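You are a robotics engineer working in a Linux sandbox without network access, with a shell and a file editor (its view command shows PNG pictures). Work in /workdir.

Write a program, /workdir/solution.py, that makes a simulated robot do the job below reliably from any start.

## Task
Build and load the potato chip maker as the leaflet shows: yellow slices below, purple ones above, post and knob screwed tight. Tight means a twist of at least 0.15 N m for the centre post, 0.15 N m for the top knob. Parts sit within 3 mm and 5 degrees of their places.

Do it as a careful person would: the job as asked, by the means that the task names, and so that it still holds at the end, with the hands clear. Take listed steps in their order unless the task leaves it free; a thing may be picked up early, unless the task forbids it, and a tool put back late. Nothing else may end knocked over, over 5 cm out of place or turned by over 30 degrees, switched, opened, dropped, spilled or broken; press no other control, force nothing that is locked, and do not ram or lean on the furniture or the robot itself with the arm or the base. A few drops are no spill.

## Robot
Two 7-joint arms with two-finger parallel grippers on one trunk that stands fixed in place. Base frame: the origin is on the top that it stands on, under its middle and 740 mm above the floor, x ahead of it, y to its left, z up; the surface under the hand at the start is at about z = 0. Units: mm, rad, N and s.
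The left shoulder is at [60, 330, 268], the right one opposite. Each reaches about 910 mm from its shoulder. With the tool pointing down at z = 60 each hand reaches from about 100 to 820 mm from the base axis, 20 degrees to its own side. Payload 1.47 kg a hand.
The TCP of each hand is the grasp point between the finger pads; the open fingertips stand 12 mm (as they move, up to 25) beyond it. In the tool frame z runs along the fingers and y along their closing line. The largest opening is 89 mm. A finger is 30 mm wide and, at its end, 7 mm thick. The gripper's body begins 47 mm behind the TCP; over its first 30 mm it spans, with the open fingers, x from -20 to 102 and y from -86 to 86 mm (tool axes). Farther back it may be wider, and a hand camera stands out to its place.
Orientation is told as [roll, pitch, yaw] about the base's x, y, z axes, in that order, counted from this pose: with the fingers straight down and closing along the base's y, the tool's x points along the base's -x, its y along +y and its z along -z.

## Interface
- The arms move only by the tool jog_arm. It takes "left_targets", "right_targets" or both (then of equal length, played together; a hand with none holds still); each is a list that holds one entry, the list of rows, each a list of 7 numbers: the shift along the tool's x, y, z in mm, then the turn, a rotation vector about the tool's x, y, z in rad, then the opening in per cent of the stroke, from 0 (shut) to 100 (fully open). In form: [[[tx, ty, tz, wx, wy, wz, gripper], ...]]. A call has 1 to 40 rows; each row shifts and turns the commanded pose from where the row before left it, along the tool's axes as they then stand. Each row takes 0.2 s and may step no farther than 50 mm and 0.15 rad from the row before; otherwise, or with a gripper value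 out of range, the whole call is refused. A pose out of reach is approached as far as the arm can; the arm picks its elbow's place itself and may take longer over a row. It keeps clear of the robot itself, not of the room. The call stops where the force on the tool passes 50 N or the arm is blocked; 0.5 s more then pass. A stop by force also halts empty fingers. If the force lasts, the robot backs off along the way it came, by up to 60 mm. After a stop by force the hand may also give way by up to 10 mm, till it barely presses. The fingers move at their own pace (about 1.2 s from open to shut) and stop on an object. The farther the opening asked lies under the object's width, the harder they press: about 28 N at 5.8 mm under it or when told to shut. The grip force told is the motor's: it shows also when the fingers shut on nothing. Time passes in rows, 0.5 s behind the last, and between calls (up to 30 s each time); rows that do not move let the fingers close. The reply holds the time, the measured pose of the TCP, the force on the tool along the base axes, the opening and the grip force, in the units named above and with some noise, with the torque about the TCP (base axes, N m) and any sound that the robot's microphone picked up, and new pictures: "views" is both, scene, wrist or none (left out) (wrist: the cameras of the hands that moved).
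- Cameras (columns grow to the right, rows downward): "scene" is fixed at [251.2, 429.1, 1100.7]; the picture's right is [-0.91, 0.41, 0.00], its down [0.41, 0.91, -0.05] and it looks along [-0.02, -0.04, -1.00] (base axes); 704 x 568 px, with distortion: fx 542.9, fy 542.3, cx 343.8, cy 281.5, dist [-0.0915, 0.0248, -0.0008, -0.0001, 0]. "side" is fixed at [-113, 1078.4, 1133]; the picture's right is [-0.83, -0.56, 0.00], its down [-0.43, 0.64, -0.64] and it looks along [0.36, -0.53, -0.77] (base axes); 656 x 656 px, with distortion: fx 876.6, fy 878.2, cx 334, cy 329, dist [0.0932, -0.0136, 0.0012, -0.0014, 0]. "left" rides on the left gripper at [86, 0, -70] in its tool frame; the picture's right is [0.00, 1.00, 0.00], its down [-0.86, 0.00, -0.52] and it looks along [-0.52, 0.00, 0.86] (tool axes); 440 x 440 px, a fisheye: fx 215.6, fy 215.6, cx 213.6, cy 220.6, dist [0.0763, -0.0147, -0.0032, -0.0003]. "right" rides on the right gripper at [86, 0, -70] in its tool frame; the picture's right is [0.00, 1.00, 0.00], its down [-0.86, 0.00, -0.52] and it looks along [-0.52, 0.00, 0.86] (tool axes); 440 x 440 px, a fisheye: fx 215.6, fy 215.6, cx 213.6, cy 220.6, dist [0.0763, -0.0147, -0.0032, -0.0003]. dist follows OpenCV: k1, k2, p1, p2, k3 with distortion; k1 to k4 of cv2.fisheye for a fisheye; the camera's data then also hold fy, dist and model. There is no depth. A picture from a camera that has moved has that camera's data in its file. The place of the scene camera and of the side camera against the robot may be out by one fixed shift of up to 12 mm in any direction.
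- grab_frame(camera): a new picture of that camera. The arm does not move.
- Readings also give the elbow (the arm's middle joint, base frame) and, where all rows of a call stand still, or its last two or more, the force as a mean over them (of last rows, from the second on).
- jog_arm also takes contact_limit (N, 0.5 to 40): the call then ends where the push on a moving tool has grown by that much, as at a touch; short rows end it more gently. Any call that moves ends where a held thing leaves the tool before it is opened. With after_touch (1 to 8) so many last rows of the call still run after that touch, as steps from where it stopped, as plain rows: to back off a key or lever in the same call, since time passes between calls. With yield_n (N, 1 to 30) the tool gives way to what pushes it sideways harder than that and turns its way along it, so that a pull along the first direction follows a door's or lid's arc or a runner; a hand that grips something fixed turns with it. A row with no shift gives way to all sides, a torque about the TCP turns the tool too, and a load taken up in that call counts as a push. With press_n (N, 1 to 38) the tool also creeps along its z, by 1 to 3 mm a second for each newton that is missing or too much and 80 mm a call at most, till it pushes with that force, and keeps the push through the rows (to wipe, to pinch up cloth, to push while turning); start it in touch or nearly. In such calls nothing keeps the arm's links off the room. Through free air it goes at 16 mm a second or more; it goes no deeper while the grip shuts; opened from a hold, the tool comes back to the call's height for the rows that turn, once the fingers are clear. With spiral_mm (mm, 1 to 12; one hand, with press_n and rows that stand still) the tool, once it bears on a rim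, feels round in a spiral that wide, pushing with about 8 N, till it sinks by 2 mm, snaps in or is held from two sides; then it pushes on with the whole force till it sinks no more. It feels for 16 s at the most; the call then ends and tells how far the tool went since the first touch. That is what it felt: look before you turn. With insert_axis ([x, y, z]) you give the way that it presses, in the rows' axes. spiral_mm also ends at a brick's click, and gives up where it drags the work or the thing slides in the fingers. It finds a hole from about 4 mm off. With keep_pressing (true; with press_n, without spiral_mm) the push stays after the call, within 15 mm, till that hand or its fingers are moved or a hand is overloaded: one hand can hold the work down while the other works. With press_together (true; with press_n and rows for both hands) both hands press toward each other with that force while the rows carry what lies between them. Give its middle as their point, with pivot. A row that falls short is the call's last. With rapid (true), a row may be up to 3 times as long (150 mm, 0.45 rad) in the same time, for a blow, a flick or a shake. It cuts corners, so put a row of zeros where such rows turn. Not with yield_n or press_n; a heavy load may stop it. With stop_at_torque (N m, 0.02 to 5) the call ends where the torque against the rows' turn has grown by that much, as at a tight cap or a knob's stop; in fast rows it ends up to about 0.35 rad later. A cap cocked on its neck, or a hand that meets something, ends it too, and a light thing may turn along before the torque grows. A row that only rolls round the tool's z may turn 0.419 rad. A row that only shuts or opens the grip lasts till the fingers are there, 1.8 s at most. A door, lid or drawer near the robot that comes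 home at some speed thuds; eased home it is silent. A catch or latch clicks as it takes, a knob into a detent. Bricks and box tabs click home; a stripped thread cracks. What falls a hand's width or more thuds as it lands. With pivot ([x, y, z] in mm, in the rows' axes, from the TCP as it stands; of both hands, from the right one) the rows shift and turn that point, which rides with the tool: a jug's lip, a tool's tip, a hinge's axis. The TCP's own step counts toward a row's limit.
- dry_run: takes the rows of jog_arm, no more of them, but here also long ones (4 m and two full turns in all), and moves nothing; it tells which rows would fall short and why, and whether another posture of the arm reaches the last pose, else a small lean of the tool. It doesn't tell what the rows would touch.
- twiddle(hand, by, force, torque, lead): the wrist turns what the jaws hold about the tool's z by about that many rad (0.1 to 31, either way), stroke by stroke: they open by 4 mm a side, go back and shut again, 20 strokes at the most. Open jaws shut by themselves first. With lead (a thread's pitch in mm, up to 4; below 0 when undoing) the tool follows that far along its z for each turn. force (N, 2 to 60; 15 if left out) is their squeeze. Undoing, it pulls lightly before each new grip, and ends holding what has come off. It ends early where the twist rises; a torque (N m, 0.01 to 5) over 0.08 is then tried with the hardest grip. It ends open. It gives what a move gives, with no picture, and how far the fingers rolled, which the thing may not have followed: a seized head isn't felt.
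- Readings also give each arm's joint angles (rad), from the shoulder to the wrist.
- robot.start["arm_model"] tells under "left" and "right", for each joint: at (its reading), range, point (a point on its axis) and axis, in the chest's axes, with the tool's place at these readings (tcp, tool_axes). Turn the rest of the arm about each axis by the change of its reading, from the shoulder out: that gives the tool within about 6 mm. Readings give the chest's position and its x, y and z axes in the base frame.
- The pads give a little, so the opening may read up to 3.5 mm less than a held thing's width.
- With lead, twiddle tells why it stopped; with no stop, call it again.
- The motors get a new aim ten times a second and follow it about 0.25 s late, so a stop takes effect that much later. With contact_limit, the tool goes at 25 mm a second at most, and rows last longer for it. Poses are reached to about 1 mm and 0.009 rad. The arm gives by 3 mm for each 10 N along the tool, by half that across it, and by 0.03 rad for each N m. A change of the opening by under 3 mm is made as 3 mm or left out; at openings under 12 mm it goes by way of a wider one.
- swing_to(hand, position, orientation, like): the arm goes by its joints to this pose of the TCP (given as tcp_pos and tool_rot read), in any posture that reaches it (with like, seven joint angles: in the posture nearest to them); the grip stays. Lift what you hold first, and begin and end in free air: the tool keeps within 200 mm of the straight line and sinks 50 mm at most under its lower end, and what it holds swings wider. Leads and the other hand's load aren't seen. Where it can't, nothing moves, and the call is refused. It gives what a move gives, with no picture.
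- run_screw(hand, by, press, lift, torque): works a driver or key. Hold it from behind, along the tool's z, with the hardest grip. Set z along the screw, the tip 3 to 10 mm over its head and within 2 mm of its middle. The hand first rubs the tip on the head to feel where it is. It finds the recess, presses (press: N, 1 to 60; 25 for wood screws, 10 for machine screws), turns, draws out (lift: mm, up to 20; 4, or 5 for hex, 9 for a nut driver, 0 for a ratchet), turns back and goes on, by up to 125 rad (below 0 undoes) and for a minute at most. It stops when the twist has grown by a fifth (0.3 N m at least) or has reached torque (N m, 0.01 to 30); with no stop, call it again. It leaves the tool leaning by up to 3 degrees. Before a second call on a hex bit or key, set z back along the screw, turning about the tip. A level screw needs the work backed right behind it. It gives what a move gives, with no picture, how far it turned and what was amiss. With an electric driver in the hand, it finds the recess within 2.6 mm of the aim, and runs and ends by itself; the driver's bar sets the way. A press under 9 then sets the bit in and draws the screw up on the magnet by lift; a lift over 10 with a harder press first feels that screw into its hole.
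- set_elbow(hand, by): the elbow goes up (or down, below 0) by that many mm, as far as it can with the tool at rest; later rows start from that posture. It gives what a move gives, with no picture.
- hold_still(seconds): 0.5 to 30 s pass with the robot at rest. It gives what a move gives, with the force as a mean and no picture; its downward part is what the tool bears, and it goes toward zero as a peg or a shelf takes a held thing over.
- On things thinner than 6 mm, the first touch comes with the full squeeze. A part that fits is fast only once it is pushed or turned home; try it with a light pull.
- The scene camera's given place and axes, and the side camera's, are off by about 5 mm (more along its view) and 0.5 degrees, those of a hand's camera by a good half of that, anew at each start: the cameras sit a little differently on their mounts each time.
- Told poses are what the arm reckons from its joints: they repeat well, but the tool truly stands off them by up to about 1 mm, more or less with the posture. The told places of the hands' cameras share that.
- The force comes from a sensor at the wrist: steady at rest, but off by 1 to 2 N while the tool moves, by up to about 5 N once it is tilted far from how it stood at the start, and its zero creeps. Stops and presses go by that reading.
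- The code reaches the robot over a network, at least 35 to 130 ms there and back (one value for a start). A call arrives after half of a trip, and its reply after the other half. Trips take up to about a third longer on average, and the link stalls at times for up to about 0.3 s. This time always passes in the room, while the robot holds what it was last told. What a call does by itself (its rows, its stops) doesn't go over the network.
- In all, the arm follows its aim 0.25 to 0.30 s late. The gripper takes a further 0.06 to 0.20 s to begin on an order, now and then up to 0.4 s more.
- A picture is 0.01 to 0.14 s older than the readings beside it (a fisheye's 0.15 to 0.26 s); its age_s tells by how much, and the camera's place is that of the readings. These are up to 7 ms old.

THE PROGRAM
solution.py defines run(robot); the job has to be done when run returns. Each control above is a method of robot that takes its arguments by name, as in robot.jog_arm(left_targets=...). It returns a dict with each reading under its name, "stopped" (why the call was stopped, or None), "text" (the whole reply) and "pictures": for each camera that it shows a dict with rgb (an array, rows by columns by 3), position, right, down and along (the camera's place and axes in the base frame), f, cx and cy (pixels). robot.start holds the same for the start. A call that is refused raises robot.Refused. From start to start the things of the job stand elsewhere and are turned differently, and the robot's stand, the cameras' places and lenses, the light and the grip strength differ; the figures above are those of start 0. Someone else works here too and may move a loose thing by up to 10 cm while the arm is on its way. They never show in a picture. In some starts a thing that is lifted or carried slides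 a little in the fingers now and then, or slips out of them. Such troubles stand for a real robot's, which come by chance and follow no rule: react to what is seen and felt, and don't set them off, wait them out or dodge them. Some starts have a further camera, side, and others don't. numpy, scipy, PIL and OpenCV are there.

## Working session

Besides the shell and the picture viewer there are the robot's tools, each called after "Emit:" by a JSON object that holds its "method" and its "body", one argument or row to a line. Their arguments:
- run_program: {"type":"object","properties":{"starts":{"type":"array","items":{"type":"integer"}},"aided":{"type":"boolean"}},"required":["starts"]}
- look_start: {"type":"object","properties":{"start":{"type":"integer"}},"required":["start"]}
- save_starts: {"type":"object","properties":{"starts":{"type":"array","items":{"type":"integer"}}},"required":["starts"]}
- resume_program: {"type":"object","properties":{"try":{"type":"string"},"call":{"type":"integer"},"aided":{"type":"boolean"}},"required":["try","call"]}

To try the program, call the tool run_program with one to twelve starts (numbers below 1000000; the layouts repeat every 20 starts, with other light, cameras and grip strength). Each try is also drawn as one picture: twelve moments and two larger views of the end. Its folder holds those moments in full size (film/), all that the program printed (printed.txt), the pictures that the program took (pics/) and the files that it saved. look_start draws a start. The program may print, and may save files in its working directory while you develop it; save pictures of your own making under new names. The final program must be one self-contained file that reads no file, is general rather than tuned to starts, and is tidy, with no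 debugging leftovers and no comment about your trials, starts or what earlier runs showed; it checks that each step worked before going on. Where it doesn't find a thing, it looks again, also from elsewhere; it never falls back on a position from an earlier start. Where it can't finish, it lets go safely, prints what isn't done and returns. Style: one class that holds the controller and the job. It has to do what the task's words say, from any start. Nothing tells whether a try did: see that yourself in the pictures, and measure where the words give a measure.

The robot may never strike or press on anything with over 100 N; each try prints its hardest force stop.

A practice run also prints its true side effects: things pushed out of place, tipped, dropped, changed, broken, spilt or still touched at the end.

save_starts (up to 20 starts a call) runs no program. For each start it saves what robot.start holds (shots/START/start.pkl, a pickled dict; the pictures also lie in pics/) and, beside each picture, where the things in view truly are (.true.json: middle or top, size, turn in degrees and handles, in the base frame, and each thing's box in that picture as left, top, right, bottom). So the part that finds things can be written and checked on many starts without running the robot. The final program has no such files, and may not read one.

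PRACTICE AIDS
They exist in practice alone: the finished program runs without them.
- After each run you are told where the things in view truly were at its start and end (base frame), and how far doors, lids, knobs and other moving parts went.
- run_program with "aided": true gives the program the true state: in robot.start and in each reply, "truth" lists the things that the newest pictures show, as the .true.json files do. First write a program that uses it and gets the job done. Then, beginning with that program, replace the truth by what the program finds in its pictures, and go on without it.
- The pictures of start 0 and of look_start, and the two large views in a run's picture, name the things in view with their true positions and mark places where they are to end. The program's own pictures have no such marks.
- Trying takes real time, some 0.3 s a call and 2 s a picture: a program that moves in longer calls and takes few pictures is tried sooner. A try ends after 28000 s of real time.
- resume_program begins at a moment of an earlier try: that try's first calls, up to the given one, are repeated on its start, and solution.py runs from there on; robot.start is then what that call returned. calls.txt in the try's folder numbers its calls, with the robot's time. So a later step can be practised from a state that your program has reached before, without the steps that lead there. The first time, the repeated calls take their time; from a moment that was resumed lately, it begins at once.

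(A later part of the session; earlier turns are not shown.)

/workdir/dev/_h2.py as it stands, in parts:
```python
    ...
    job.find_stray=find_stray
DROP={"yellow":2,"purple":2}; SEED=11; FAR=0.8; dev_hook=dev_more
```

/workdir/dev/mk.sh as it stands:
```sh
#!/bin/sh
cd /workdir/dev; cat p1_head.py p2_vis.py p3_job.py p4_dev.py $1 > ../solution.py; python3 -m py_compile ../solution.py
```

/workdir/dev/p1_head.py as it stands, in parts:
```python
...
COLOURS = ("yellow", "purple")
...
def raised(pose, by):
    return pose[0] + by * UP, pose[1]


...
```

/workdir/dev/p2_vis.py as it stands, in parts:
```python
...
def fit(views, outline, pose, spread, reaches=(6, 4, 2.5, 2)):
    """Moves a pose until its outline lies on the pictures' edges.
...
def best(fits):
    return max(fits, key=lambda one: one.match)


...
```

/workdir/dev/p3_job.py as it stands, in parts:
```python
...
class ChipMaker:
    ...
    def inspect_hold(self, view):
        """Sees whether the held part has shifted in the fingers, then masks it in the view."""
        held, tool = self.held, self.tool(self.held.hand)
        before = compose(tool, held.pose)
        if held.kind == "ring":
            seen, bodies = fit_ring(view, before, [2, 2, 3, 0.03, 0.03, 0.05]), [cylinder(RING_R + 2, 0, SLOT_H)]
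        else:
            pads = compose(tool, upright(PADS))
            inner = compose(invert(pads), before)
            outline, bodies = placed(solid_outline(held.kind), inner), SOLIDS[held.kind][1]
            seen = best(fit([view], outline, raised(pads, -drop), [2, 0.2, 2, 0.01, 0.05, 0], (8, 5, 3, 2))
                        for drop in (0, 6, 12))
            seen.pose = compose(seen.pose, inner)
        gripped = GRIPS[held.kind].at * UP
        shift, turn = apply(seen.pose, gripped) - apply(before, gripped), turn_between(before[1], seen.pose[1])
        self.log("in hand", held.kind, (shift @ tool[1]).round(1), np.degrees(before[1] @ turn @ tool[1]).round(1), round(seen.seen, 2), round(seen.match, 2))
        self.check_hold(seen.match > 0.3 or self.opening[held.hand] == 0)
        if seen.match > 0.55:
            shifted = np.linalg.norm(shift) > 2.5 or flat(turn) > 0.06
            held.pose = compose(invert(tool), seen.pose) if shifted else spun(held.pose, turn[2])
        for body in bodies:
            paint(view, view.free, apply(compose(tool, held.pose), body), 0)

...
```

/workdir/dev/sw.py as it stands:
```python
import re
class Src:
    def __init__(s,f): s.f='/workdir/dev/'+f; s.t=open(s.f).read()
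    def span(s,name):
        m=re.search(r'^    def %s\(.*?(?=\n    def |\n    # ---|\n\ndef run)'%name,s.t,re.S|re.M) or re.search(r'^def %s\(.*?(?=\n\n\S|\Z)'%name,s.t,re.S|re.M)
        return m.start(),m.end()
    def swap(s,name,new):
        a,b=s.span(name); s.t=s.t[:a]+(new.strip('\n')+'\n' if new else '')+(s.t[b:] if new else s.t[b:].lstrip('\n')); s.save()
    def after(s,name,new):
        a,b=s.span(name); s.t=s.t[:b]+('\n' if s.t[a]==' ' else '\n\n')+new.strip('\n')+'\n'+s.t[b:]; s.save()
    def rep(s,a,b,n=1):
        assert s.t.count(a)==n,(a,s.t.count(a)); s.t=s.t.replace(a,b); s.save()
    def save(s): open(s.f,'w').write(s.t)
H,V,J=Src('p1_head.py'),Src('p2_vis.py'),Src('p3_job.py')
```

Emit:
{"method": "run_program", "body": {
  "starts": [100,103,106,111,114,117,308,309],
  "aided": true
}}

```text
start 100: the program ran to its end; ended at 1022 s after 692 calls; force stops 0; side effects: none; picture: runs/043_start100/film.png
truly, at the start (base frame, mm): drip dish middle [322.0, 311.0, 21.0], turned 58.0 degrees; slotted ring middle [239.0, -54.0, 13.0], turned -89.0 degrees; yellow potato slice middle [214.0, 578.0, 28.0], turned -93.0 degrees; yellow potato slice middle [258.0, 576.0, 28.0], turned -93.0 degrees; yellow potato slice middle [302.0, 574.0, 28.0], turned -93.0 degrees; yellow potato slice middle [345.0, 571.0, 28.0], turned -93.0 degrees; yellow potato slice middle [389.0, 569.0, 28.0], turned -93.0 degrees; yellow potato slice middle [433.0, 567.0, 28.0], turned -93.0 degrees; slotted ring middle [389.0, 37.0, 13.0], turned -89.0 degrees; purple potato slice middle [218.0, 658.0, 28.0], turned -93.0 degrees; purple potato slice middle [262.0, 656.0, 28.0], turned -93.0 degrees; purple potato slice middle [306.0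, 654.0, 28.0], turned -93.0 degrees; purple potato slice middle [350.0, 651.0, 28.0], turned -93.0 degrees; purple potato slice middle [394.0, 649.0, 28.0], turned -93.0 degrees; purple potato slice middle [438.0, 646.0, 28.0], turned -93.0 degrees; centre post middle [405.0, -93.0, 49.0], turned 91.0 degrees
truly, at the end (base frame, mm): drip dish middle [322.0, 309.0, 21.0], turned 59.0 degrees; slotted ring middle [323.0, 309.0, 19.0], turned -32.0 degrees; yellow potato slice middle [366.0, 282.0, 35.0], turned 148.0 degrees; yellow potato slice middle [368.0, 333.0, 35.0], turned -153.0 degrees; yellow potato slice middle [322.0, 260.0, 35.0], turned 88.0 degrees; yellow potato slice middle [325.0, 360.0, 35.0], turned -93.0 degrees; yellow potato slice middle [280.0, 286.0, 35.0], turned -154.0 degrees; yellow potato slice middle [279.0, 336.0, 35.0], turned -33.0 degrees; slotted ring middle [323.0, 309.0, 95.0], turned -31.0 degrees; purple potato slice middle [367.0, 283.0, 111.0], turned 150.0 degrees; purple potato slice middle [368.0, 334.0, 111.0], turned -151.0 degrees; purple potato slice middle [323.0, 257.0, 111.0], turned 89.0 degrees; purple potato slice middle [324.0, 360.0, 111.0], turned -91.0 degrees; purple potato slice middle [280.0, 285.0, 111.0], turned -151.0 degrees; purple potato slice middle [281.0, 335.0, 111.0], turned 149.0 degrees; centre post middle [322.0, 309.0, 72.0], turned 129.0 degrees
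Setback: the yellow slice slipped out of the fingers.
Setback: the yellow slice slipped out of the fingers.
Setback: the yellow slice slipped out of the fingers.
Setback: the yellow slice slipped out of the fingers.
Setback: the knob was moved.
Setback: the purple slice slipped out of the fingers.
Setback: the purple slice slipped out of the fingers.

start 103: the program ran to its end; ended at 1034 s after 656 calls; force stops 0; side effects: none; picture: runs/043_start103/film.png
truly, at the start (base frame, mm): drip dish middle [284.0, 331.0, 21.0], turned -132.0 degrees; slotted ring middle [181.0, -161.0, 13.0], turned -89.0 degrees; yellow potato slice middle [178.0, 624.0, 28.0], turned -96.0 degrees; yellow potato slice middle [222.0, 619.0, 28.0], turned -96.0 degrees; yellow potato slice middle [265.0, 615.0, 28.0], turned -96.0 degrees; yellow potato slice middle [309.0, 610.0, 28.0], turned -96.0 degrees; yellow potato slice middle [353.0, 606.0, 28.0], turned -96.0 degrees; yellow potato slice middle [397.0, 601.0, 28.0], turned -96.0 degrees; slotted ring middle [329.0, -68.0, 13.0], turned -89.0 degrees; purple potato slice middle [186.0, 704.0, 28.0], turned -96.0 degrees; purple potato slice middle [230.0, 699.0, 28.0], turned -96.0 degrees; purple potato slice middle [274.0, 694.0, 28.0], turned -96.0 degrees; purple potato slice middle [317.0, 690.0, 28.0], turned -96.0 degrees; purple potato slice middle [361.0, 685.0, 28.0], turned -96.0 degrees; purple potato slice middle [405.0, 681.0, 28.0], turned -96.0 degrees; centre post middle [346.0, -198.0, 49.0], turned 91.0 degrees
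truly, at the end (base frame, mm): drip dish middle [283.0, 332.0, 21.0], turned -131.0 degrees; slotted ring middle [283.0, 332.0, 95.0], turned -26.0 degrees; yellow potato slice middle [328.0, 308.0, 35.0], turned 153.0 degrees; yellow potato slice middle [326.0, 359.0, 35.0], turned -148.0 degrees; yellow potato slice middle [287.0, 281.0, 35.0], turned 92.0 degrees; yellow potato slice middle [282.0, 383.0, 35.0], turned -87.0 degrees; yellow potato slice middle [243.0, 305.0, 35.0], turned -149.0 degrees; yellow potato slice middle [241.0, 353.0, 35.0], turned 152.0 degrees; slotted ring middle [284.0, 331.0, 19.0], turned -27.0 degrees; purple potato slice middle [329.0, 309.0, 111.0], turned 153.0 degrees; purple potato slice middle [325.0, 360.0, 111.0], turned -147.0 degrees; purple potato slice middle [280.0, 383.0, 111.0], turned -86.0 degrees; purple potato slice middle [242.0, 305.0, 111.0], turned -146.0 degrees; purple potato slice middle [239.0, 353.0, 111.0], turned 154.0 degrees; purple potato slice middle [286.0, 281.0, 111.0], turned -86.0 degrees; centre post middle [283.0, 332.0, 72.0], turned 141.0 degrees
Setback: the yellow slice slipped out of the fingers.
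Setback: the yellow slice slipped out of the fingers.
Setback: the purple slice slipped out of the fingers.
Setback: the purple slice slipped out of the fingers.

start 106: the program ran to its end; ended at 1198 s after 742 calls; force stops 0; side effects: none; picture: runs/043_start106/film.png
truly, at the start (base frame, mm): drip dish middle [289.0, -122.0, 21.0], turned 165.0 degrees; slotted ring middle [158.0, -586.0, 13.0], turned -104.0 degrees; yellow potato slice middle [190.0, 77.0, 28.0], turned -92.0 degrees; yellow potato slice middle [234.0, 75.0, 28.0], turned -92.0 degrees; yellow potato slice middle [278.0, 74.0, 28.0], turned -92.0 degrees; yellow potato slice middle [322.0, 73.0, 28.0], turned -92.0 degrees; yellow potato slice middle [366.0, 72.0, 28.0], turned -92.0 degrees; yellow potato slice middle [410.0, 70.0, 28.0], turned -92.0 degrees; slotted ring middle [325.0, -535.0, 13.0], turned -104.0 degrees; purple potato slice middle [192.0, 157.0, 28.0], turned -92.0 degrees; purple potato slice middle [236.0, 155.0, 28.0], turned -92.0 degrees; purple potato slice middle [280.0, 154.0, 28.0], turned -92.0 degrees; purple potato slice middle [324.0, 153.0, 28.0], turned -92.0 degrees; purple potato slice middle [368.0, 152.0, 28.0], turned -92.0 degrees; purple potato slice middle [412.0, 150.0, 28.0], turned -92.0 degrees; centre post middle [308.0, -665.0, 49.0], turned 76.0 degrees
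truly, at the end (base frame, mm): drip dish middle [288.0, -122.0, 21.0], turned 165.0 degrees; slotted ring middle [288.0, -121.0, 19.0], turned 28.0 degrees; yellow potato slice middle [287.0, -170.0, 35.0], turned -92.0 degrees; yellow potato slice middle [329.0, -147.0, 35.0], turned -32.0 degrees; yellow potato slice middle [331.0, -99.0, 35.0], turned 28.0 degrees; yellow potato slice middle [289.0, -73.0, 35.0], turned -92.0 degrees; yellow potato slice middle [244.0, -94.0, 35.0], turned -32.0 degrees; yellow potato slice middle [245.0, -143.0, 35.0], turned -152.0 degrees; slotted ring middle [288.0, -122.0, 95.0], turned -31.0 degrees; purple potato slice middle [287.0, -171.0, 111.0], turned -91.0 degrees; purple potato slice middle [329.0, -147.0, 111.0], turned -31.0 degrees; purple potato slice middle [243.0, -148.0, 111.0], turned 30.0 degrees; purple potato slice middle [330.0, -98.0, 111.0], turned 29.0 degrees; purple potato slice middle [246.0, -98.0, 111.0], turned -31.0 degrees; purple potato slice middle [289.0, -72.0, 111.0], turned -91.0 degrees; centre post middle [288.0, -122.0, 72.0], turned 158.0 degrees
Setback: the yellow slice slipped out of the fingers.
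Setback: the fingers missed the yellow slice.
Setback: the yellow slice slipped out of the fingers.
Setback: the yellow slice slipped out of the fingers.
Setback: the purple slice slipped out of the fingers.
Setback: the purple slice slipped out of the fingers.

start 111: the program ran to its end; ended at 2277 s after 1386 calls; force stops 0; side effects: none; picture: runs/043_start111/film.png
truly, at the start (base frame, mm): drip dish middle [340.0, 137.0, 21.0], turned 78.0 degrees; slotted ring middle [234.0, -412.0, 13.0], turned -87.0 degrees; yellow potato slice middle [225.0, 325.0, 28.0], turned -88.0 degrees; yellow potato slice middle [269.0, 326.0, 28.0], turned -88.0 degrees; yellow potato slice middle [313.0, 328.0, 28.0], turned -88.0 degrees; yellow potato slice middle [357.0, 329.0, 28.0], turned -88.0 degrees; yellow potato slice middle [401.0, 331.0, 28.0], turned -88.0 degrees; yellow potato slice middle [445.0, 332.0, 28.0], turned -88.0 degrees; slotted ring middle [380.0, -316.0, 13.0], turned -87.0 degrees; purple potato slice middle [223.0, 405.0, 28.0], turned -88.0 degrees; purple potato slice middle [267.0, 406.0, 28.0], turned -88.0 degrees; purple potato slice middle [311.0, 408.0, 28.0], turned -88.0 degrees; purple potato slice middle [355.0, 409.0, 28.0], turned -88.0 degrees; purple potato slice middle [399.0, 411.0, 28.0], turned -88.0 degrees; purple potato slice middle [443.0, 412.0, 28.0], turned -88.0 degrees; centre post middle [401.0, -445.0, 49.0], turned 93.0 degrees
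truly, at the end (base frame, mm): drip dish middle [343.0, 138.0, 21.0], turned 76.0 degrees; slotted ring middle [343.0, 139.0, 19.0], turned -2.0 degrees; yellow potato slice middle [394.0, 138.0, 35.0], turned 178.0 degrees; yellow potato slice middle [369.0, 183.0, 35.0], turned 58.0 degrees; yellow potato slice middle [366.0, 96.0, 35.0], turned -60.0 degrees; yellow potato slice middle [291.0, 141.0, 35.0], turned 179.0 degrees; yellow potato slice middle [320.0, 182.0, 35.0], turned -61.0 degrees; yellow potato slice middle [316.0, 96.0, 35.0], turned 58.0 degrees; slotted ring middle [344.0, 138.0, 95.0], turned -70.0 degrees; purple potato slice middle [391.0, 130.0, 111.0], turned 169.0 degrees; purple potato slice middle [361.0, 92.0, 111.0], turned 110.0 degrees; purple potato slice middle [376.0, 176.0, 111.0], turned -130.0 degrees; purple potato slice middle [296.0, 146.0, 111.0], turned 170.0 degrees; purple potato slice middle [342.0, 196.0, 14.0], turned -163.0 degrees; purple potato slice middle [311.0, 100.0, 111.0], turned 50.0 degrees; centre post middle [343.0, 138.0, 72.0], turned 166.0 degrees
Setback: the yellow slice slipped out of the fingers.
Setback: the yellow slice slipped out of the fingers.
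Setback: the yellow slice slipped out of the fingers.
Setback: the yellow slice slipped out of the fingers.
Setback: the fingers missed the yellow slice.
Setback: the yellow slice slipped out of the fingers.
Setback: the slice did not go into its slot.
Setback: the slice did not go into its slot.
Setback: the purple slice slipped out of the fingers.
Setback: the purple slice slipped out of the fingers.
Setback: the fingers missed the slice's rim.
Setback: the place is out of reach.
Setback: the place is out of reach.
Setback: the place is out of reach.
Setback: the fingers missed the slice's rim.
Setback: the place is out of reach.
Setback: the place is out of reach.
Setback: the fingers missed the slice's rim.
Setback: the place is out of reach.
Setback: the place is out of reach.
Setback: the fingers missed the slice's rim.
Setback: the place is out of reach.
Setback: the place is out of reach.
Setback: the fingers missed the slice's rim.
Setback: the place is out of reach.
Setback: the place is out of reach.
Setback: the place is out of reach.
Setback: the place is out of reach.
Not done: loading the purple slices.

start 114: the program ran to its end; ended at 1105 s after 702 calls; force stops 0; side effects: none; picture: runs/043_start114/film.png
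truly, at the start (base frame, mm): drip dish middle [328.0, 3.0, 21.0], turned -93.0 degrees; slotted ring middle [236.0, -413.0, 13.0], turned -90.0 degrees; yellow potato slice middle [240.0, 294.0, 28.0], turned -85.0 degrees; yellow potato slice middle [284.0, 298.0, 28.0], turned -85.0 degrees; yellow potato slice middle [328.0, 302.0, 28.0], turned -85.0 degrees; yellow potato slice middle [372.0, 306.0, 28.0], turned -85.0 degrees; yellow potato slice middle [416.0, 310.0, 28.0], turned -85.0 degrees; yellow potato slice middle [459.0, 314.0, 28.0], turned -85.0 degrees; slotted ring middle [386.0, -322.0, 13.0], turned -90.0 degrees; purple potato slice middle [233.0, 374.0, 28.0], turned -85.0 degrees; purple potato slice middle [277.0, 378.0, 28.0], turned -85.0 degrees; purple potato slice middle [321.0, 382.0, 28.0], turned -85.0 degrees; purple potato slice middle [364.0, 386.0, 28.0], turned -85.0 degrees; purple potato slice middle [408.0, 390.0, 28.0], turned -85.0 degrees; purple potato slice middle [452.0, 394.0, 28.0], turned -85.0 degrees; centre post middle [401.0, -452.0, 49.0], turned 90.0 degrees
truly, at the end (base frame, mm): drip dish middle [329.0, 4.0, 21.0], turned -93.0 degrees; slotted ring middle [329.0, 4.0, 19.0], turned -20.0 degrees; yellow potato slice middle [376.0, -13.0, 35.0], turned -20.0 degrees; yellow potato slice middle [338.0, -44.0, 35.0], turned -80.0 degrees; yellow potato slice middle [292.0, -28.0, 35.0], turned -140.0 degrees; yellow potato slice middle [367.0, 35.0, 35.0], turned 39.0 degrees; yellow potato slice middle [322.0, 52.0, 35.0], turned 100.0 degrees; yellow potato slice middle [281.0, 22.0, 35.0], turned -20.0 degrees; slotted ring middle [329.0, 5.0, 95.0], turned -19.0 degrees; purple potato slice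 middle [338.0, -43.0, 111.0], turned -80.0 degrees; purple potato slice middle [376.0, -12.0, 111.0], turned 160.0 degrees; purple potato slice middle [368.0, 38.0, 111.0], turned -139.0 degrees; purple potato slice middle [282.0, 22.0, 111.0], turned 161.0 degrees; purple potato slice middle [320.0, 53.0, 111.0], turned 101.0 degrees; purple potato slice middle [292.0, -27.0, 111.0], turned 41.0 degrees; centre post middle [329.0, 4.0, 72.0], turned 172.0 degrees
Setback: the yellow slice slipped out of the fingers.
Setback: the yellow slice slipped out of the fingers.
Setback: the purple slice slipped out of the fingers.
Setback: the purple slice slipped out of the fingers.

start 117: the program ran to its end; ended at 1711 s after 1117 calls; force stops 0; side effects: none; picture: runs/043_start117/film.png
truly, at the start (base frame, mm): drip dish middle [362.0, -145.0, 21.0], turned -93.0 degrees; slotted ring middle [225.0, -593.0, 13.0], turned -83.0 degrees; yellow potato slice middle [232.0, 170.0, 28.0], turned -99.0 degrees; yellow potato slice middle [276.0, 163.0, 28.0], turned -99.0 degrees; yellow potato slice middle [319.0, 156.0, 28.0], turned -99.0 degrees; yellow potato slice middle [363.0, 149.0, 28.0], turned -99.0 degrees; yellow potato slice middle [406.0, 142.0, 28.0], turned -99.0 degrees; yellow potato slice middle [450.0, 135.0, 28.0], turned -99.0 degrees; slotted ring middle [363.0, -486.0, 13.0], turned -83.0 degrees; purple potato slice middle [245.0, 249.0, 28.0], turned -99.0 degrees; purple potato slice middle [289.0, 242.0, 28.0], turned -99.0 degrees; purple potato slice middle [332.0, 235.0, 28.0], turned -99.0 degrees; purple potato slice middle [375.0, 228.0, 28.0], turned -99.0 degrees; purple potato slice middle [419.0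, 221.0, 28.0], turned -99.0 degrees; purple potato slice middle [462.0, 214.0, 28.0], turned -99.0 degrees; centre post middle [393.0, -613.0, 49.0], turned 97.0 degrees
truly, at the end (base frame, mm): drip dish middle [362.0, -146.0, 21.0], turned -92.0 degrees; slotted ring middle [362.0, -145.0, 19.0], turned -26.0 degrees; yellow potato slice middle [406.0, -166.0, 35.0], turned -26.0 degrees; yellow potato slice middle [359.0, -94.0, 35.0], turned -86.0 degrees; yellow potato slice middle [403.0, -117.0, 35.0], turned 34.0 degrees; yellow potato slice middle [322.0, -172.0, 35.0], turned 34.0 degrees; yellow potato slice middle [316.0, -125.0, 35.0], turned -27.0 degrees; yellow potato slice middle [366.0, -194.0, 35.0], turned 93.0 degrees; slotted ring middle [362.0, -146.0, 95.0], turned -26.0 degrees; purple potato slice middle [408.0, -169.0, 111.0], turned -26.0 degrees; purple potato slice middle [403.0, -119.0, 111.0], turned 33.0 degrees; purple potato slice middle [317.0, -123.0, 111.0], turned -27.0 degrees; purple potato slice middle [360.0, -96.0, 111.0], turned -86.0 degrees; purple potato slice middle [365.0, -196.0, 111.0], turned -86.0 degrees; purple potato slice middle [322.0, -173.0, 111.0], turned 34.0 degrees; top knob middle [362.0, -146.0, 118.0], turned -179.0 degrees
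Setback: the yellow slice slipped out of the fingers.
Setback: the fingers missed the yellow slice.
Setback: the yellow slice slipped out of the fingers.
Setback: the yellow slice slipped out of the fingers.
Setback: the fingers missed the yellow slice.
Setback: the fingers missed the slice's rim.
Setback: the fingers missed the slice's rim.
Setback: the purple slice slipped out of the fingers.
Setback: the purple slice slipped out of the fingers.
Setback: the fingers missed the slice's rim.

start 308: the program ran to its end; ended at 1282 s after 800 calls; force stops 0; side effects: none; picture: runs/043_start308/film.png
truly, at the start (base frame, mm): drip dish middle [330.0, 0.0, 21.0], turned 86.0 degrees; slotted ring middle [234.0, -375.0, 13.0], turned -87.0 degrees; yellow potato slice middle [245.0, 340.0, 28.0], turned -82.0 degrees; yellow potato slice middle [288.0, 346.0, 28.0], turned -82.0 degrees; yellow potato slice middle [332.0, 352.0, 28.0], turned -82.0 degrees; yellow potato slice middle [376.0, 358.0, 28.0], turned -82.0 degrees; yellow potato slice middle [419.0, 364.0, 28.0], turned -82.0 degrees; yellow potato slice middle [463.0, 370.0, 28.0], turned -82.0 degrees; slotted ring middle [380.0, -278.0, 13.0], turned -87.0 degrees; purple potato slice middle [234.0, 419.0, 28.0], turned -82.0 degrees; purple potato slice middle [278.0, 425.0, 28.0], turned -82.0 degrees; purple potato slice middle [321.0, 431.0, 28.0], turned -82.0 degrees; purple potato slice middle [365.0, 437.0, 28.0], turned -82.0 degrees; purple potato slice middle [408.0, 443.0, 28.0], turned -82.0 degrees; purple potato slice middle [452.0, 449.0, 28.0], turned -82.0 degrees; centre post middle [401.0, -407.0, 49.0], turned 93.0 degrees
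truly, at the end (base frame, mm): drip dish middle [330.0, 1.0, 21.0], turned 87.0 degrees; slotted ring middle [330.0, 1.0, 19.0], turned -20.0 degrees; yellow potato slice middle [378.0, -16.0, 35.0], turned 160.0 degrees; yellow potato slice middle [368.0, 33.0, 35.0], turned 39.0 degrees; yellow potato slice middle [282.0, 19.0, 35.0], turned -20.0 degrees; yellow potato slice middle [339.0, -47.0, 35.0], turned 100.0 degrees; yellow potato slice middle [321.0, 50.0, 35.0], turned -80.0 degrees; yellow potato slice middle [292.0, -30.0, 35.0], turned 40.0 degrees; slotted ring middle [331.0, 1.0, 95.0], turned -18.0 degrees; purple potato slice middle [340.0, -46.0, 111.0], turned 102.0 degrees; purple potato slice middle [379.0, -15.0, 111.0], turned 162.0 degrees; purple potato slice middle [369.0, 34.0, 111.0], turned -138.0 degrees; purple potato slice middle [284.0, 16.0, 111.0], turned 162.0 degrees; purple potato slice middle [294.0, -32.0, 111.0], turned 42.0 degrees; purple potato slice middle [320.0, 50.0, 111.0], turned 102.0 degrees; centre post middle [330.0, 1.0, 72.0], turned 146.0 degrees
Setback: the yellow slice slipped out of the fingers.
Setback: the fingers missed the yellow slice.
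Setback: the yellow slice slipped out of the fingers.
Setback: the yellow slice slipped out of the fingers.
Setback: the purple slice slipped out of the fingers.
Setback: the purple slice slipped out of the fingers.

start 309: the program ran to its end; ended at 1153 s after 775 calls; force stops 0; side effects: none; picture: runs/043_start309/film.png
truly, at the start (base frame, mm): drip dish middle [357.0, 194.0, 21.0], turned -19.0 degrees; slotted ring middle [270.0, -244.0, 13.0], turned -100.0 degrees; yellow potato slice middle [225.0, 488.0, 28.0], turned -101.0 degrees; yellow potato slice middle [269.0, 480.0, 28.0], turned -101.0 degrees; yellow potato slice middle [312.0, 471.0, 28.0], turned -101.0 degrees; yellow potato slice middle [355.0, 463.0, 28.0], turned -101.0 degrees; yellow potato slice middle [398.0, 455.0, 28.0], turned -101.0 degrees; yellow potato slice middle [442.0, 447.0, 28.0], turned -101.0 degrees; slotted ring middle [434.0, -182.0, 13.0], turned -100.0 degrees; purple potato slice middle [240.0, 566.0, 28.0], turned -101.0 degrees; purple potato slice middle [284.0, 558.0, 28.0], turned -101.0 degrees; purple potato slice middle [327.0, 550.0, 28.0], turned -101.0 degrees; purple potato slice middle [370.0, 542.0, 28.0], turned -101.0 degrees; purple potato slice middle [413.0, 534.0, 28.0], turned -101.0 degrees; purple potato slice middle [457.0, 525.0, 28.0], turned -101.0 degrees; centre post middle [425.0, -313.0, 49.0], turned 80.0 degrees
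truly, at the end (base frame, mm): drip dish middle [356.0, 195.0, 21.0], turned -19.0 degrees; slotted ring middle [357.0, 195.0, 95.0], turned -56.0 degrees; yellow potato slice middle [407.0, 199.0, 35.0], turned -175.0 degrees; yellow potato slice middle [384.0, 156.0, 35.0], turned 124.0 degrees; yellow potato slice middle [379.0, 242.0, 35.0], turned -115.0 degrees; yellow potato slice middle [330.0, 235.0, 35.0], turned 125.0 degrees; yellow potato slice middle [307.0, 191.0, 35.0], turned -175.0 degrees; yellow potato slice middle [336.0, 152.0, 35.0], turned -115.0 degrees; slotted ring middle [357.0, 195.0, 19.0], turned -55.0 degrees; purple potato slice middle [408.0, 198.0, 111.0], turned -176.0 degrees; purple potato slice middle [386.0, 153.0, 111.0], turned 124.0 degrees; purple potato slice middle [378.0, 239.0, 111.0], turned -116.0 degrees; purple potato slice middle [335.0, 148.0, 111.0], turned 64.0 degrees; purple potato slice middle [329.0, 236.0, 111.0], turned 123.0 degrees; purple potato slice middle [307.0, 192.0, 111.0], turned -177.0 degrees; centre post middle [356.0, 195.0, 72.0], turned 131.0 degrees
Setback: the yellow slice slipped out of the fingers.
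Setback: the yellow slice slipped out of the fingers.
Setback: the yellow slice slipped out of the fingers.
Setback: the purple slice slipped out of the fingers.
Setback: the purple slice slipped out of the fingers.
Setback: the purple slice slipped out of the fingers.
```

```bash
cd /workdir; for s in 100 106 117 308 309; do echo == $s; grep -E "SETBACK|DROP|pinch|pick (l|r)|meet|in hand (y|pu)|sound|stray truth" runs/043_start$s/log.txt | uniq | cut -c1-110 | head -64; done
```

```text
== 100
[46 68.5] DROP yellow 0.49 [358.95 454.02 200.  ]
[48 72.9] SETBACK the yellow slice slipped out of the fingers
[60 91.4] stray truth [391.0, 487.0, 22.0] 143 49.0 [-9.0, 53.0]
[63 97.1] pick left 3.0 0.3 [-0.41 -0.31 -0.63] 0.47 yaw -2.29 slant 0.03
[90 132.3] DROP yellow 0.37 [349.17 466.07 200.  ]
[92 136.4] SETBACK the yellow slice slipped out of the fingers
[104 156.7] stray truth [349.0, 462.0, 22.0] 7 -112.0 [-3.0, 46.0]
[107 161.6] pick left 3.0 0.3 [ 0.02 -0.13  0.08] 0.64 yaw -1.91 slant 0.01
[131 194.3] SETBACK the yellow slice slipped out of the fingers
[168 245.0] SETBACK the yellow slice slipped out of the fingers
[367 541.5] SETBACK the knob was moved
[535 802.2] DROP purple 0.46 [364.46 501.84 200.  ]
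[537 807.0] SETBACK the purple slice slipped out of the fingers
[547 823.2] stray truth [363.0, 497.0, 22.0] 7 -125.0 [-3.0, 47.0]
[550 828.8] pick left 3.0 0.3 [-0.03 -0.1   0.06] 0.74 yaw -2.18 slant 0.0
[578 863.9] DROP purple 0.48 [339.76 474.96 200.  ]
[580 869.0] SETBACK the purple slice slipped out of the fingers
[590 887.8] stray truth [336.0, 467.0, 22.0] 7 -111.0 [-3.0, 47.0]
[593 892.4] pick left 3.0 0.3 [ 0.04 -0.38  0.41] 0.57 yaw -1.91 slant 0.04
== 106
[57 88.9] DROP yellow 0.03 [406.95  66.96 159.65]
[59 91.7] SETBACK the yellow slice slipped out of the fingers
[76 117.5] stray truth [432.0, 77.0, 19.0] 90 -53.0 [18.0, 21.0]
[79 123.2] pick left 44.0 4.4 [-0.1  -0.16  0.56] 0.78 yaw 2.62 slant 0.0
[86 133.5] pinch 43.3 43.6 0.7 [0.1, -0.6, 0.5] 18.09
[88 135.5] pinched 8.0 0.03 0.99 [-0.01  0.69  0.22] [-1.11  0.25  7.82]
[90 137.8] in hand yellow [-5.8 -0.1  6.1] [ 0.  -3.1 -0. ] 0.84 0.86
[93 142.1] in hand yellow [0.2 0.1 0.2] [-0.3 -0.6 -0. ] 0.86 0.95
[101 154.9] meet -0.8 [ 0.59  0.74 -0.02] [-0.155, -0.508, -0.003, 2.417, 0.794, 1.447, 1.216] [0.731, -0.03, 
[102 156.6] SETBACK the fingers missed the yellow slice
[107 166.4] in hand yellow [-0. -0.  0.] [0. 0. 0.] 0.83 0.0
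[107 166.4] SETBACK the yellow slice slipped out of the fingers
[159 254.5] stray truth [401.0, 224.0, 1.0] 90 16.0 [0.0, 3.0]
[162 260.7] pick left 44.0 4.4 [ 0.55  0.48 -1.94] 0.72 yaw 2.36 slant 0.0
[170 271.1] pinch 43.3 42.9 0.1 [-0.3, 0.3, 2.7] 1.39
[172 273.0] pinched 6.7 0.81 0.45 [-0.89  2.07 -0.24] [0.4  0.17 6.23]
[181 283.4] pinch 43.1 42.9 0.2 [0.2, 0.5, 2.8] 1.27
[183 285.5] pinched 7.5 0.8 0.41 [-1.37  1.22  0.04] [-0.07 -0.72  6.91]
[189 293.2] pinch 43.1 43.1 0.8 [0.1, -0.4, 0.3] 0.17
[191 295.2] pinched 8.0 0.04 0.82 [-0.2  -0.07 -0.02] [-1.47  1.19  8.57]
[193 297.6] in hand yellow [ 0.  -0.1 -0.3] [ 0.1  1.2 -0. ] 0.75 0.88
[196 302.5] in hand yellow [-1.9 -0.   2.2] [ 0.1 -1.  -0. ] 0.83 0.91
[204 314.8] meet -0.81 [-0.16  0.18 -0.  ] [-0.096, -0.525, -0.007, 2.403, 0.812, 1.429, 1.278] [0.738, -0.035
[234 360.9] DROP yellow 0.17 [316.35  48.61 200.  ]
[236 364.1] SETBACK the yellow slice slipped out of the fingers
[248 381.6] stray truth [317.0, 49.0, 40.0] 25 -94.0 [11.0, 69.0]
[251 388.8] pick left 3.0 0.3 [-0.07  0.02 -0.18] 0.53 yaw 1.47 slant 0.0
[592 967.1] DROP purple 0.62 [335.63  12.61 200.  ]
[594 972.1] SETBACK the purple slice slipped out of the fingers
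[604 988.8] stray truth [334.0, 9.0, 22.0] 16 -93.0 [-5.0, 49.0]
[607 996.4] pick left 3.0 0.3 [-0.1   0.08 -0.16] 0.75 yaw 1.5 slant 0.18
[632 1030.8] DROP purple 0.27 [335.09  85.57 200.  ]
[634 1034.4] SETBACK the purple slice slipped out of the fingers
[644 1052.7] stray truth [334.0, 58.0, 40.0] 23 -85.0 [11.0, 69.0]
[647 1059.8] pick left 3.0 0.3 [0.19 0.1  0.01] 0.61 yaw 1.71 slant 0.19
== 117
[59 89.0] DROP yellow 0.2 [431.56  90.57 200.  ]
[61 92.4] SETBACK the yellow slice slipped out of the fingers
[79 124.7] stray truth [427.0, -41.0, 1.0] 90 -95.0 [0.0, 3.0]
[82 131.3] pick left 44.0 4.4 [-0.13 -0.16 -0.01] 0.76 yaw 1.72 slant 0.0
[91 142.2] pinch 43.3 43.0 0.5 [0.2, 0.0, 2.7] 1.79
[93 144.1] pinched 7.2 0.93 0.52 [-0.86  0.02  0.12] [-0.05 -2.01  5.37]
[98 151.2] pinch 43.1 43.0 0.1 [0.3, -0.3, 2.1] 1.67
[100 153.2] pinched 7.0 0.92 0.5 [-0.78  0.36  0.32] [-0.24 -1.65  5.29]
[109 163.6] pinch 43.1 43.0 0.7 [0.7, -0.2, 0.5] 0.77
[111 165.5] pinched 7.8 0.21 0.82 [-0.59  1.42  0.9 ] [0.79 0.9  8.71]
[113 167.7] in hand yellow [-4.4 -0.1  5. ] [-0.  -4.5  0. ] 0.81 0.94
[116 172.8] in hand yellow [ 0.9  0.  -1.2] [-0.2 -0.1 -0. ] 0.78 0.95
[123 184.7] meet -0.8 [-0.52 -0.05  0.66] [-0.106, -0.52, -0.012, 2.4, 0.803, 1.44, 1.271] [0.768, -0.028, 0.1
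[124 186.1] SETBACK the fingers missed the yellow slice
[129 194.0] in hand yellow [6.6 0.  5.4] [-0. -0. -0.] 0.99 0.01
[129 194.0] SETBACK the yellow slice slipped out of the fingers
[191 303.7] stray truth [393.0, 198.0, 19.0] 90 95.0 [18.0, 21.0]
[194 310.5] pick right 44.0 4.4 [ 0.43 -0.13 -1.75] 0.87 yaw 3.14 slant 0.0
[203 322.2] pinch 43.3 43.0 0.5 [0.3, -0.5, -0.4] 19.09
[205 324.3] pinched 8.7 0.05 0.65 [-0.14  0.53  0.01] [-0.76  0.71  8.64]
[207 326.5] in hand yellow [-5.9  0.   6. ] [ 0. -3. -0.] 0.83 0.79
[210 330.3] in hand yellow [0.  0.1 0.2] [-0.1 -1.  -0. ] 0.84 0.86
[220 344.5] meet -0.8 [ 0.08 -0.   -0.38] [0.866, -0.045, -0.002, 2.086, 0.895, 0.639, 1.82] [-0.262, -0.524, 
[242 381.2] DROP yellow 0.1 [358.69 118.53 200.  ]
[244 384.4] SETBACK the yellow slice slipped out of the fingers
[262 416.5] stray truth [381.0, 113.0, 19.0] 90 -85.0 [18.0, 21.0]
[265 422.0] pick left 44.0 4.4 [-0.65  0.84 -0.94] 0.82 yaw 2.62 slant 0.0
[270 430.3] pinch 43.3 43.0 0.7 [0.2, -0.4, 0.2] 18.39
[272 432.3] pinched 8.0 0.07 0.8 [-0.86 -0.75  0.07] [-0.45  0.37  7.95]
[274 434.5] in hand yellow [-2.2  0.   0.6] [-0.   4.1  0. ] 0.76 0.73
[277 438.5] in hand yellow [-1.2  0.   1.6] [-0.1 -1.4  0. ] 0.79 0.83
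[284 450.0] meet -0.84 [-0.28  0.72  0.59] [-0.15, -0.501, -0.005, 2.431, 0.829, 1.443, 1.203] [0.78, -0.038, 
[307 482.8] stray truth [373.0, -92.0, 23.0] 66 -95.0 [11.0, 35.0]
[310 487.8] pick right 44.0 4.4 [ 0.14  0.03 -0.51] 0.81 yaw 0.23 slant 0.0
[319 499.1] pinch 43.3 46.9 17.9 [0.2, -0.7, -0.2] 22.99
[321 501.1] pinched 7.6 0.25 0.53 [1.06 0.35 0.73] [-0.36  0.85  7.28]
[321 501.1] SETBACK the fingers missed the yellow slice
[341 534.7] stray truth [375.0, -91.0, 23.0] 67 -95.0 [11.0, 34.0]
[343 538.3] pick left 44.0 6.4 [-0.44  0.31  0.31] 0.81 yaw -2.87 slant 0.0
[348 545.6] pinch 43.3 43.8 0.1 [0.2, -0.2, 0.1] 26.29
[350 547.5] pinched 8.4 0.77 0.49 [-0.18  0.01 -0.5 ] [2.11 0.4  6.95]
[355 554.2] pinch 43.1 42.7 0.0 [0.2, -0.1, -0.1] 26.67
[357 556.2] pinched 7.9 0.79 0.45 [-0.02 -0.24 -0.74] [2.25 0.01 6.54]
[362 563.0] pinch 43.1 42.7 0.1 [0.2, -0.2, 0.0] 26.27
[364 565.2] pinched 8.5 0.75 0.42 [ 0.05 -0.25 -0.66] [2.46 0.25 7.09]
[373 575.1] pinch 43.1 42.7 0.0 [0.3, -0.5, 0.4] 26.07
[375 577.1] pinched 8.4 0.78 0.12 [ 0.39 -0.55 -0.83] [0.25 0.56 8.16]
[384 587.0] pinch 42.7 42.7 0.1 [0.3, -0.4, 0.4] 26.22
[386 588.9] pinched 8.7 0.76 0.18 [ 0.61 -0.68 -0.74] [0.11 0.47 8.76]
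[387 590.4] SETBACK the fingers missed the slice's rim
[423 643.0] stray truth [376.0, -92.0, 23.0] 67 -96.0 [11.0, 34.0]
[426 650.8] pick left 44.0 9.13 [-0.1   0.02 -0.66] 0.83 yaw 0.03 slant 0.27
[434 660.8] pinch 43.3 39.5 0.1 [0.3, 0.1, 1.8] 26.79
[436 662.7] pinched 7.9 0.4 0.07 [ 0.81 -1.06  1.12] [-0.65  0.18  7.09]
[437 663.9] SETBACK the fingers missed the slice's rim
[451 686.7] stray truth [379.0, -94.0, 22.0] 69 -95.0 [12.0, 32.0]
[454 692.0] pick left 44.0 6.07 [-0.15  0.08  0.4 ] 0.76 yaw 2.87 slant 0.32
[459 700.1] pinch 43.3 43.8 0.1 [0.8, -0.5, 0.3] 21.29
[461 702.1] pinched 8.1 0.77 0.39 [-0.88  0.73 -0.81] [2.02 0.09 5.97]
[466 709.6] pinch 43.1 43.0 0.0 [0.2, -0.9, 0.5] 22.27
[468 711.5] pinched 8.1 0.78 0.49 [-1.05  0.87 -0.77] [2.22 0.18 6.14]
[473 719.1] pinch 43.1 43.0 0.4 [0.4, -0.5, 0.4] 20.37
[475 721.2] pinched 8.4 0.05 0.58 [ 0.16  0.25 -0.16] [-0.56  0.89  8.38]
[477 723.4] in hand yellow [-2.5 -1.2  2.9] [0.1 0.4 0. ] 0.75 0.78
== 308
[54 86.0] DROP yellow 0.64 [348.75 145.54 200.  ]
[56 91.8] SETBACK the yellow slice slipped out of the fingers
[68 110.6] stray truth [319.0, 129.0, 1.0] 90 -79.0 [0.0, 3.0]
[71 116.6] pick left 44.0 4.4 [ 0.   -0.02 -0.04] 0.73 yaw 2.22 slant 0.0
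[78 126.6] pinch 43.3 43.9 0.2 [0.3, -0.2, -0.2] 0.29
[80 128.6] pinched 7.9 0.39 0.81 [-1.15  1.73  0.9 ] [0.1  0.09 7.79]
[82 130.9] in hand yellow [-5.7 -0.   6.3] [-0.1 -3.9 -0. ] 0.9 0.88
[85 135.5] in hand yellow [ 0.6  0.1 -0.6] [-0.2 -1.  -0. ] 0.89 0.91
[93 149.9] meet -0.81 [-0.05  0.06  0.42] [-0.138, -0.517, -0.002, 2.409, 0.805, 1.447, 1.241] [0.777, -0.028,
[94 151.3] SETBACK the fingers missed the yellow slice
[99 159.3] in hand yellow [ 0. -0.  0.] [ 0. -0.  0.] 0.88 0.0
[99 159.3] SETBACK the yellow slice slipped out of the fingers
[137 220.8] stray truth [381.0, 181.0, 1.0] 90 -62.0 [0.0, 3.0]
[140 227.3] pick left 44.0 4.4 [-0.14 -0.06 -0.06] 0.73 yaw 2.23 slant 0.0
[152 241.3] pinch 43.3 43.5 0.6 [0.0, -0.5, 0.4] 0.39
[154 243.1] pinched 8.2 0.34 0.82 [-0.62  1.38  1.1 ] [-0.19 -0.31  8.06]
[156 245.4] in hand yellow [-4.7  0.   4.5] [-0.1 -2.6  0. ] 0.83 0.95
[159 250.2] in hand yellow [-0.2  0.   0.4] [-0.1 -1.3 -0. ] 0.84 0.94
[168 265.0] meet -0.82 [-1.15 -0.14 -0.19] [-0.154, -0.504, -0.005, 2.424, 0.81, 1.445, 1.21] [0.764, -0.033, 
[201 313.2] DROP yellow 0.01 [375.74 355.51 173.2 ]
[203 316.1] SETBACK the yellow slice slipped out of the fingers
[220 342.2] stray truth [397.0, 368.0, 19.0] 90 -52.0 [18.0, 21.0]
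[223 348.3] pick left 44.0 4.4 [ 0.21 -0.05 -0.06] 0.81 yaw 3.14 slant 0.0
[232 361.1] pinch 43.3 43.5 0.3 [0.1, 0.0, 0.4] 18.19
[234 363.2] pinched 8.5 0.06 0.83 [-0.14 -0.18  0.09] [-0.1   0.82  7.75]
[236 365.5] in hand yellow [-0.7  0.   0.8] [-0.1  0.8 -0. ] 0.75 0.62
[239 369.9] in hand yellow [-0.3 -0.   0.7] [-0.1  0.  -0. ] 0.75 0.83
[247 381.9] meet -0.83 [0.7  0.58 1.05] [-0.141, -0.506, -0.002, 2.429, 0.827, 1.438, 1.216] [0.777, -0.026, 0
[604 995.9] DROP purple 0.71 [358.17 165.42 200.  ]
[606 1002.6] SETBACK the purple slice slipped out of the fingers
[616 1020.0] stray truth [355.0, 157.0, 22.0] 8 -153.0 [-3.0, 47.0]
[619 1025.0] pick left 3.0 0.3 [-0.02  0.03 -0.14] 0.66 yaw -2.65 slant 0.03
[646 1061.4] DROP purple 0.25 [377.86 336.86 200.  ]
[648 1065.7] SETBACK the purple slice slipped out of the fingers
[658 1083.2] stray truth [400.0, 333.0, 19.0] 90 -71.0 [18.0, 21.0]
[661 1089.5] pick left 44.0 4.4 [ 0.13 -0.38 -2.34] 0.84 yaw 3.14 slant 0.0
[673 1103.7] pinch 43.3 43.5 0.3 [-0.1, -0.2, 0.5] 18.29
[675 1105.7] pinched 8.3 0.96 0.3 [-0.63  0.15 -0.47] [1.56 0.28 7.15]
[681 1113.8] pinch 43.1 43.2 0.5 [0.2, -0.4, 0.7] 18.57
[683 1115.8] pinched 7.8 0.05 0.81 [-0.07  0.16 -0.18] [-0.8   0.33  7.72]
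[685 1118.1] in hand purple [-2.   0.   1.8] [-0.1 -0.2  0. ] 0.81 0.95
[688 1122.4] in hand purple [-0.2 -0.   0.4] [-0.1 -1.2  0. ] 0.81 0.99
[698 1137.1] meet -0.8 [-0.1   0.12  0.93] [-0.105, -0.513, -0.026, 2.419, 0.785, 1.426, 1.246] [0.806, -0.023
== 309
[45 66.3] DROP yellow 0.11 [426.42 418.2  200.  ]
[47 69.4] SETBACK the yellow slice slipped out of the fingers
[59 87.4] stray truth [401.0, 400.0, 12.0] 76 -134.0 [-4.0, 29.0]
[62 91.9] pick left 44.0 4.4 [ 0.   -0.02  0.23] 0.85 yaw -1.8 slant 0.0
[71 103.0] pinch 43.3 43.9 0.3 [0.1, -0.1, 0.3] 7.99
[73 105.0] pinched 8.3 0.09 0.64 [-0.32  0.28 -0.1 ] [-0.64 -0.68  8.83]
[75 107.1] in hand yellow [-3.  -0.   4.5] [0.  1.4 0. ] 0.9 0.36
[78 111.0] in hand yellow [ 0.4 -0.  -0.3] [ 0.2 -0.8  0. ] 0.77 0.83
[88 125.5] meet -1.1 [-0.45 -0.48 -0.03] [-0.227, -0.438, -0.028, 2.484, 1.033, 1.559, 1.042] [0.696, -0.058, 
[115 166.2] DROP yellow 0.29 [369.88 378.65 200.  ]
[117 169.9] SETBACK the yellow slice slipped out of the fingers
[129 187.6] stray truth [378.0, 383.0, 22.0] 38 -120.0 [-9.0, 53.0]
[132 192.7] pick left 3.0 0.3 [0.22 0.02 0.41] 0.67 yaw -2.08 slant 0.0
[199 278.2] SETBACK the yellow slice slipped out of the fingers
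[215 301.5] stray truth [248.0, 494.0, 19.0] 90 -132.0 [18.0, 21.0]
[218 307.6] pick left 44.0 4.4 [-0.6  -0.52 -2.2 ] 0.85 yaw -2.62 slant 0.0
[223 315.6] pinch 43.3 43.6 0.4 [0.1, 0.0, 0.7] 17.59
[225 317.5] pinched 7.9 0.71 0.43 [-0.54 -0.67  0.44] [1.49 0.17 7.11]
[234 327.1] pinch 43.1 42.8 0.4 [0.1, -0.2, 3.1] 18.47
[236 329.0] pinched 7.0 0.68 0.5 [-0.75 -0.32  0.46] [1.1  0.28 6.12]
[241 335.9] pinch 43.1 42.8 0.2 [-0.6, -0.2, 3.2] 18.97
[243 337.8] pinched 6.5 0.66 0.51 [-0.69  0.05  0.32] [0.87 0.53 5.58]
[250 346.4] pinch 43.1 43.2 1.1 [-0.1, 0.3, 0.5] 17.47
[252 348.4] pinched 8.3 0.11 0.65 [ 0.6  -0.   -0.39] [-0.47 -0.2   8.04]
[254 350.3] in hand yellow [-1.  -0.1  0.5] [0.1 0.  0. ] 0.79 0.78
[257 354.6] in hand yellow [-1.3 -0.   1.1] [ 0.2 -1.   0. ] 0.8 0.94
[265 366.0] meet -0.83 [-0.69 -0.55  0.59] [-0.147, -0.508, -0.005, 2.428, 0.824, 1.442, 1.213] [0.785, -0.031
[600 909.1] DROP purple 0.07 [443.32 501.27 125.22]
[602 912.0] SETBACK the purple slice slipped out of the fingers
[614 930.4] stray truth [443.0, 500.0, 40.0] 8 -108.0 [15.0, 65.0]
[617 935.1] pick left 3.0 0.3 [ 0.12 -0.15 -0.1 ] 0.48 yaw -1.87 slant 0.03
[643 967.6] DROP purple 0.25 [389.81 460.2  200.  ]
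[645 971.3] SETBACK the purple slice slipped out of the fingers
[659 995.0] stray truth [389.0, 451.0, 40.0] 8 -125.0 [15.0, 65.0]
[662 999.7] pick left 3.0 0.3 [ 0.02 -0.02  0.09] 0.64 yaw -2.16 slant 0.01
[701 1056.3] SETBACK the purple slice slipped out of the fingers
```

```bash
cd /workdir; grep -E "SETBACK|DROP|STEP|slice down|see ring|stroke|leans|stands|slip on" runs/043_start111/log.txt | uniq | cut -c1-150 | awk '/put_ring 1/{f=1} f' | head -60
```

```text
[483 723.2] STEP put_ring 1
[504 752.4] slip on 1.31 [ 0.15 -0.07 -1.31] [0.0, 0.2, 1.0]
[509 758.6] see ring 1 [340.6 137.6  86.7] 2.6 1.0 0.77
[509 758.6] leans [None, None, None, None, None, None]
[509 758.6] STEP screw_on knob
[532 793.6] see ring 1 [340.5 137.6  86.2] 2.7 0.71 0.97
[538 801.5] slip on 5.43 [-0.69 -0.79 -5.43] [-1.1, 0.7, -0.3]
[549 818.8] stands [340.84 138.09 111.26] 1.0 0.95
[560 836.9] stroke 3.14 [340.82 137.99 126.25] [-0.5, 2.5, 2.3] [0.18, 0.08, 0.03]
[565 847.7] stroke 3.15 [340.73 138.21 124.8 ] [-0.8, -0.4, 3.2] [-0.03, 0.01, 0.03]
[573 861.0] stroke 3.15 [340.7  138.25 124.3 ] [1.7, -1.6, 4.0] [-0.03, -0.16, 0.02]
[578 871.6] stroke 3.15 [340.69 138.01 123.  ] [2.7, -0.2, 3.1] [-0.04, -0.01, 0.02]
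[585 883.6] stroke 3.15 [340.74 138.16 122.85] [-0.3, -3.0, 3.7] [-0.07, 0.03, 0.02]
[593 897.2] stroke 3.14 [340.8  138.11 122.55] [-0.9, -0.5, 2.7] [-0.04, -0.12, 0.01]
[598 908.3] stroke 3.15 [340.88 138.05 121.15] [0.0, -0.6, 4.9] [0.0, -0.11, 0.03]
[603 919.6] stroke 3.15 [340.79 138.09 120.9 ] [-0.5, 0.9, 3.2] [-0.06, 0.03, 0.03]
[611 933.0] stroke 3.15 [340.69 138.18 120.25] [-1.0, -1.0, 2.2] [-0.03, -0.02, 0.02]
[619 946.3] stroke 3.14 [340.84 137.93 119.6 ] [2.2, 2.0, 2.2] [-0.07, 0.01, 0.02]
[627 959.3] stroke 3.15 [340.67 138.02 119.75] [2.6, 1.7, 2.2] [-0.03, -0.15, -0.02]
[635 976.5] stroke 1.97 [340.87 138.46 118.6 ] [-0.3, -3.0, 7.8] [-0.11, -0.03, 0.03]
[641 991.1] stroke 1.31 [340.9  138.99 118.2 ] [-0.7, 0.0, 0.8] [-0.08, -0.01, -0.11]
[647 999.8] stroke 0.02 [340.23 138.54 118.1 ] [-0.6, 0.0, 0.2] [-0.05, 0.05, -0.13]
[650 1003.4] stands [341.1  138.19 104.44] 1.0 0.83
[650 1003.4] STEP load 1
[653 1008.0] see ring 1 [341.3 138.6  86.8] 0.2 1.0 0.74
[653 1008.0] leans [None, None, None, None, None, None]
[671 1036.3] DROP purple 0.02 [439.03 405.78 187.02]
[673 1039.1] SETBACK the purple slice slipped out of the fingers
[674 1040.7] STEP load 1
[676 1045.6] see ring 1 [341.5 138.8  86. ] 0.2 1.0 0.85
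[676 1045.6] leans [None, None, None, None, None, None]
[743 1141.3] see ring 1 [341.2 138.4  87. ] 0.2 1.0 0.87
[747 1146.5] slice down 4 0.9 slid [-0.01  0.01  3.25] [ 0.1  0.2 -0.9] [-0.1, 0.1, 2.6]
[766 1173.9] DROP purple 0.79 [332.36 229.16 200.  ]
[768 1179.2] SETBACK the purple slice slipped out of the fingers
[768 1179.2] STEP load 1
[770 1183.2] see ring 1 [341.3 138.8  86. ] 0.2 1.0 0.88
[770 1183.2] leans [None, None, None, None, 0.004, None]
[789 1215.3] SETBACK the fingers missed the slice's rim
[790 1216.9] STEP load 1
[793 1220.7] see ring 1 [341.3 138.7  85.9] 0.3 1.0 0.87
[793 1220.7] leans [None, None, None, None, 0.009, None]
[801 1232.9] SETBACK the place is out of reach
[801 1232.9] STEP load 1
[803 1237.5] see ring 1 [341.2 138.8  86.1] 0.3 1.0 0.89
[803 1237.5] leans [None, None, None, None, 0.013, None]
[816 1257.0] see ring 1 [340.7 138.7  86. ] 0.3 1.0 0.89
[820 1262.1] slice down 3 -0.05 slid [ 0.   -0.   -0.25] [ 0.1 -0.5  0.1] [-0.8, -0.7, -0.8]
[859 1341.7] SETBACK the place is out of reach
[859 1341.7] STEP load 1
[861 1346.6] see ring 1 [341.2 138.8  86.1] 0.2 1.0 0.84
[861 1346.6] leans [None, None, None, 0.004, 0.004, None]
[899 1424.8] SETBACK the place is out of reach
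[899 1424.8] STEP load 1
[901 1429.3] see ring 1 [341.  138.7  85.9] 0.3 1.0 0.84
[901 1429.3] leans [None, None, None, 0.004, 0.009, None]
[939 1489.2] SETBACK the fingers missed the slice's rim
[940 1490.6] STEP load 1
[943 1495.2] see ring 1 [342.8 138.9  86. ] -7.0 1.0 0.83
[943 1495.2] leans [None, None, None, 0.026, 0.009, None]
```

```bash
cd /workdir/dev; cat > ed6.py <<'EOF'
from sw import *
J.rep('''            seen = best(fit([view], outline, raised(pads, -drop), [2, 0.2, 2, 0.01, 0.05, 0], (8, 5, 3, 2))
                        for drop in (0, 6, 12))
''','''            play = 0.0 if held.kind in COLOURS else 2.0  # a slice's rim is held by the very fingertips
            seen = best(fit([view], outline, raised(pads, -drop), [2, 0.2, play, 0.01, 0.05, 0], (8, 5, 3, 2))
                        for drop in {0, 3 * play, 6 * play})
''')
EOF
python3 ed6.py; sed -i 's/SEED=11; FAR=0.8/SEED=23; FAR=0.5/' _h2.py; sh mk.sh _h2.py && echo built
```

```text
built
```

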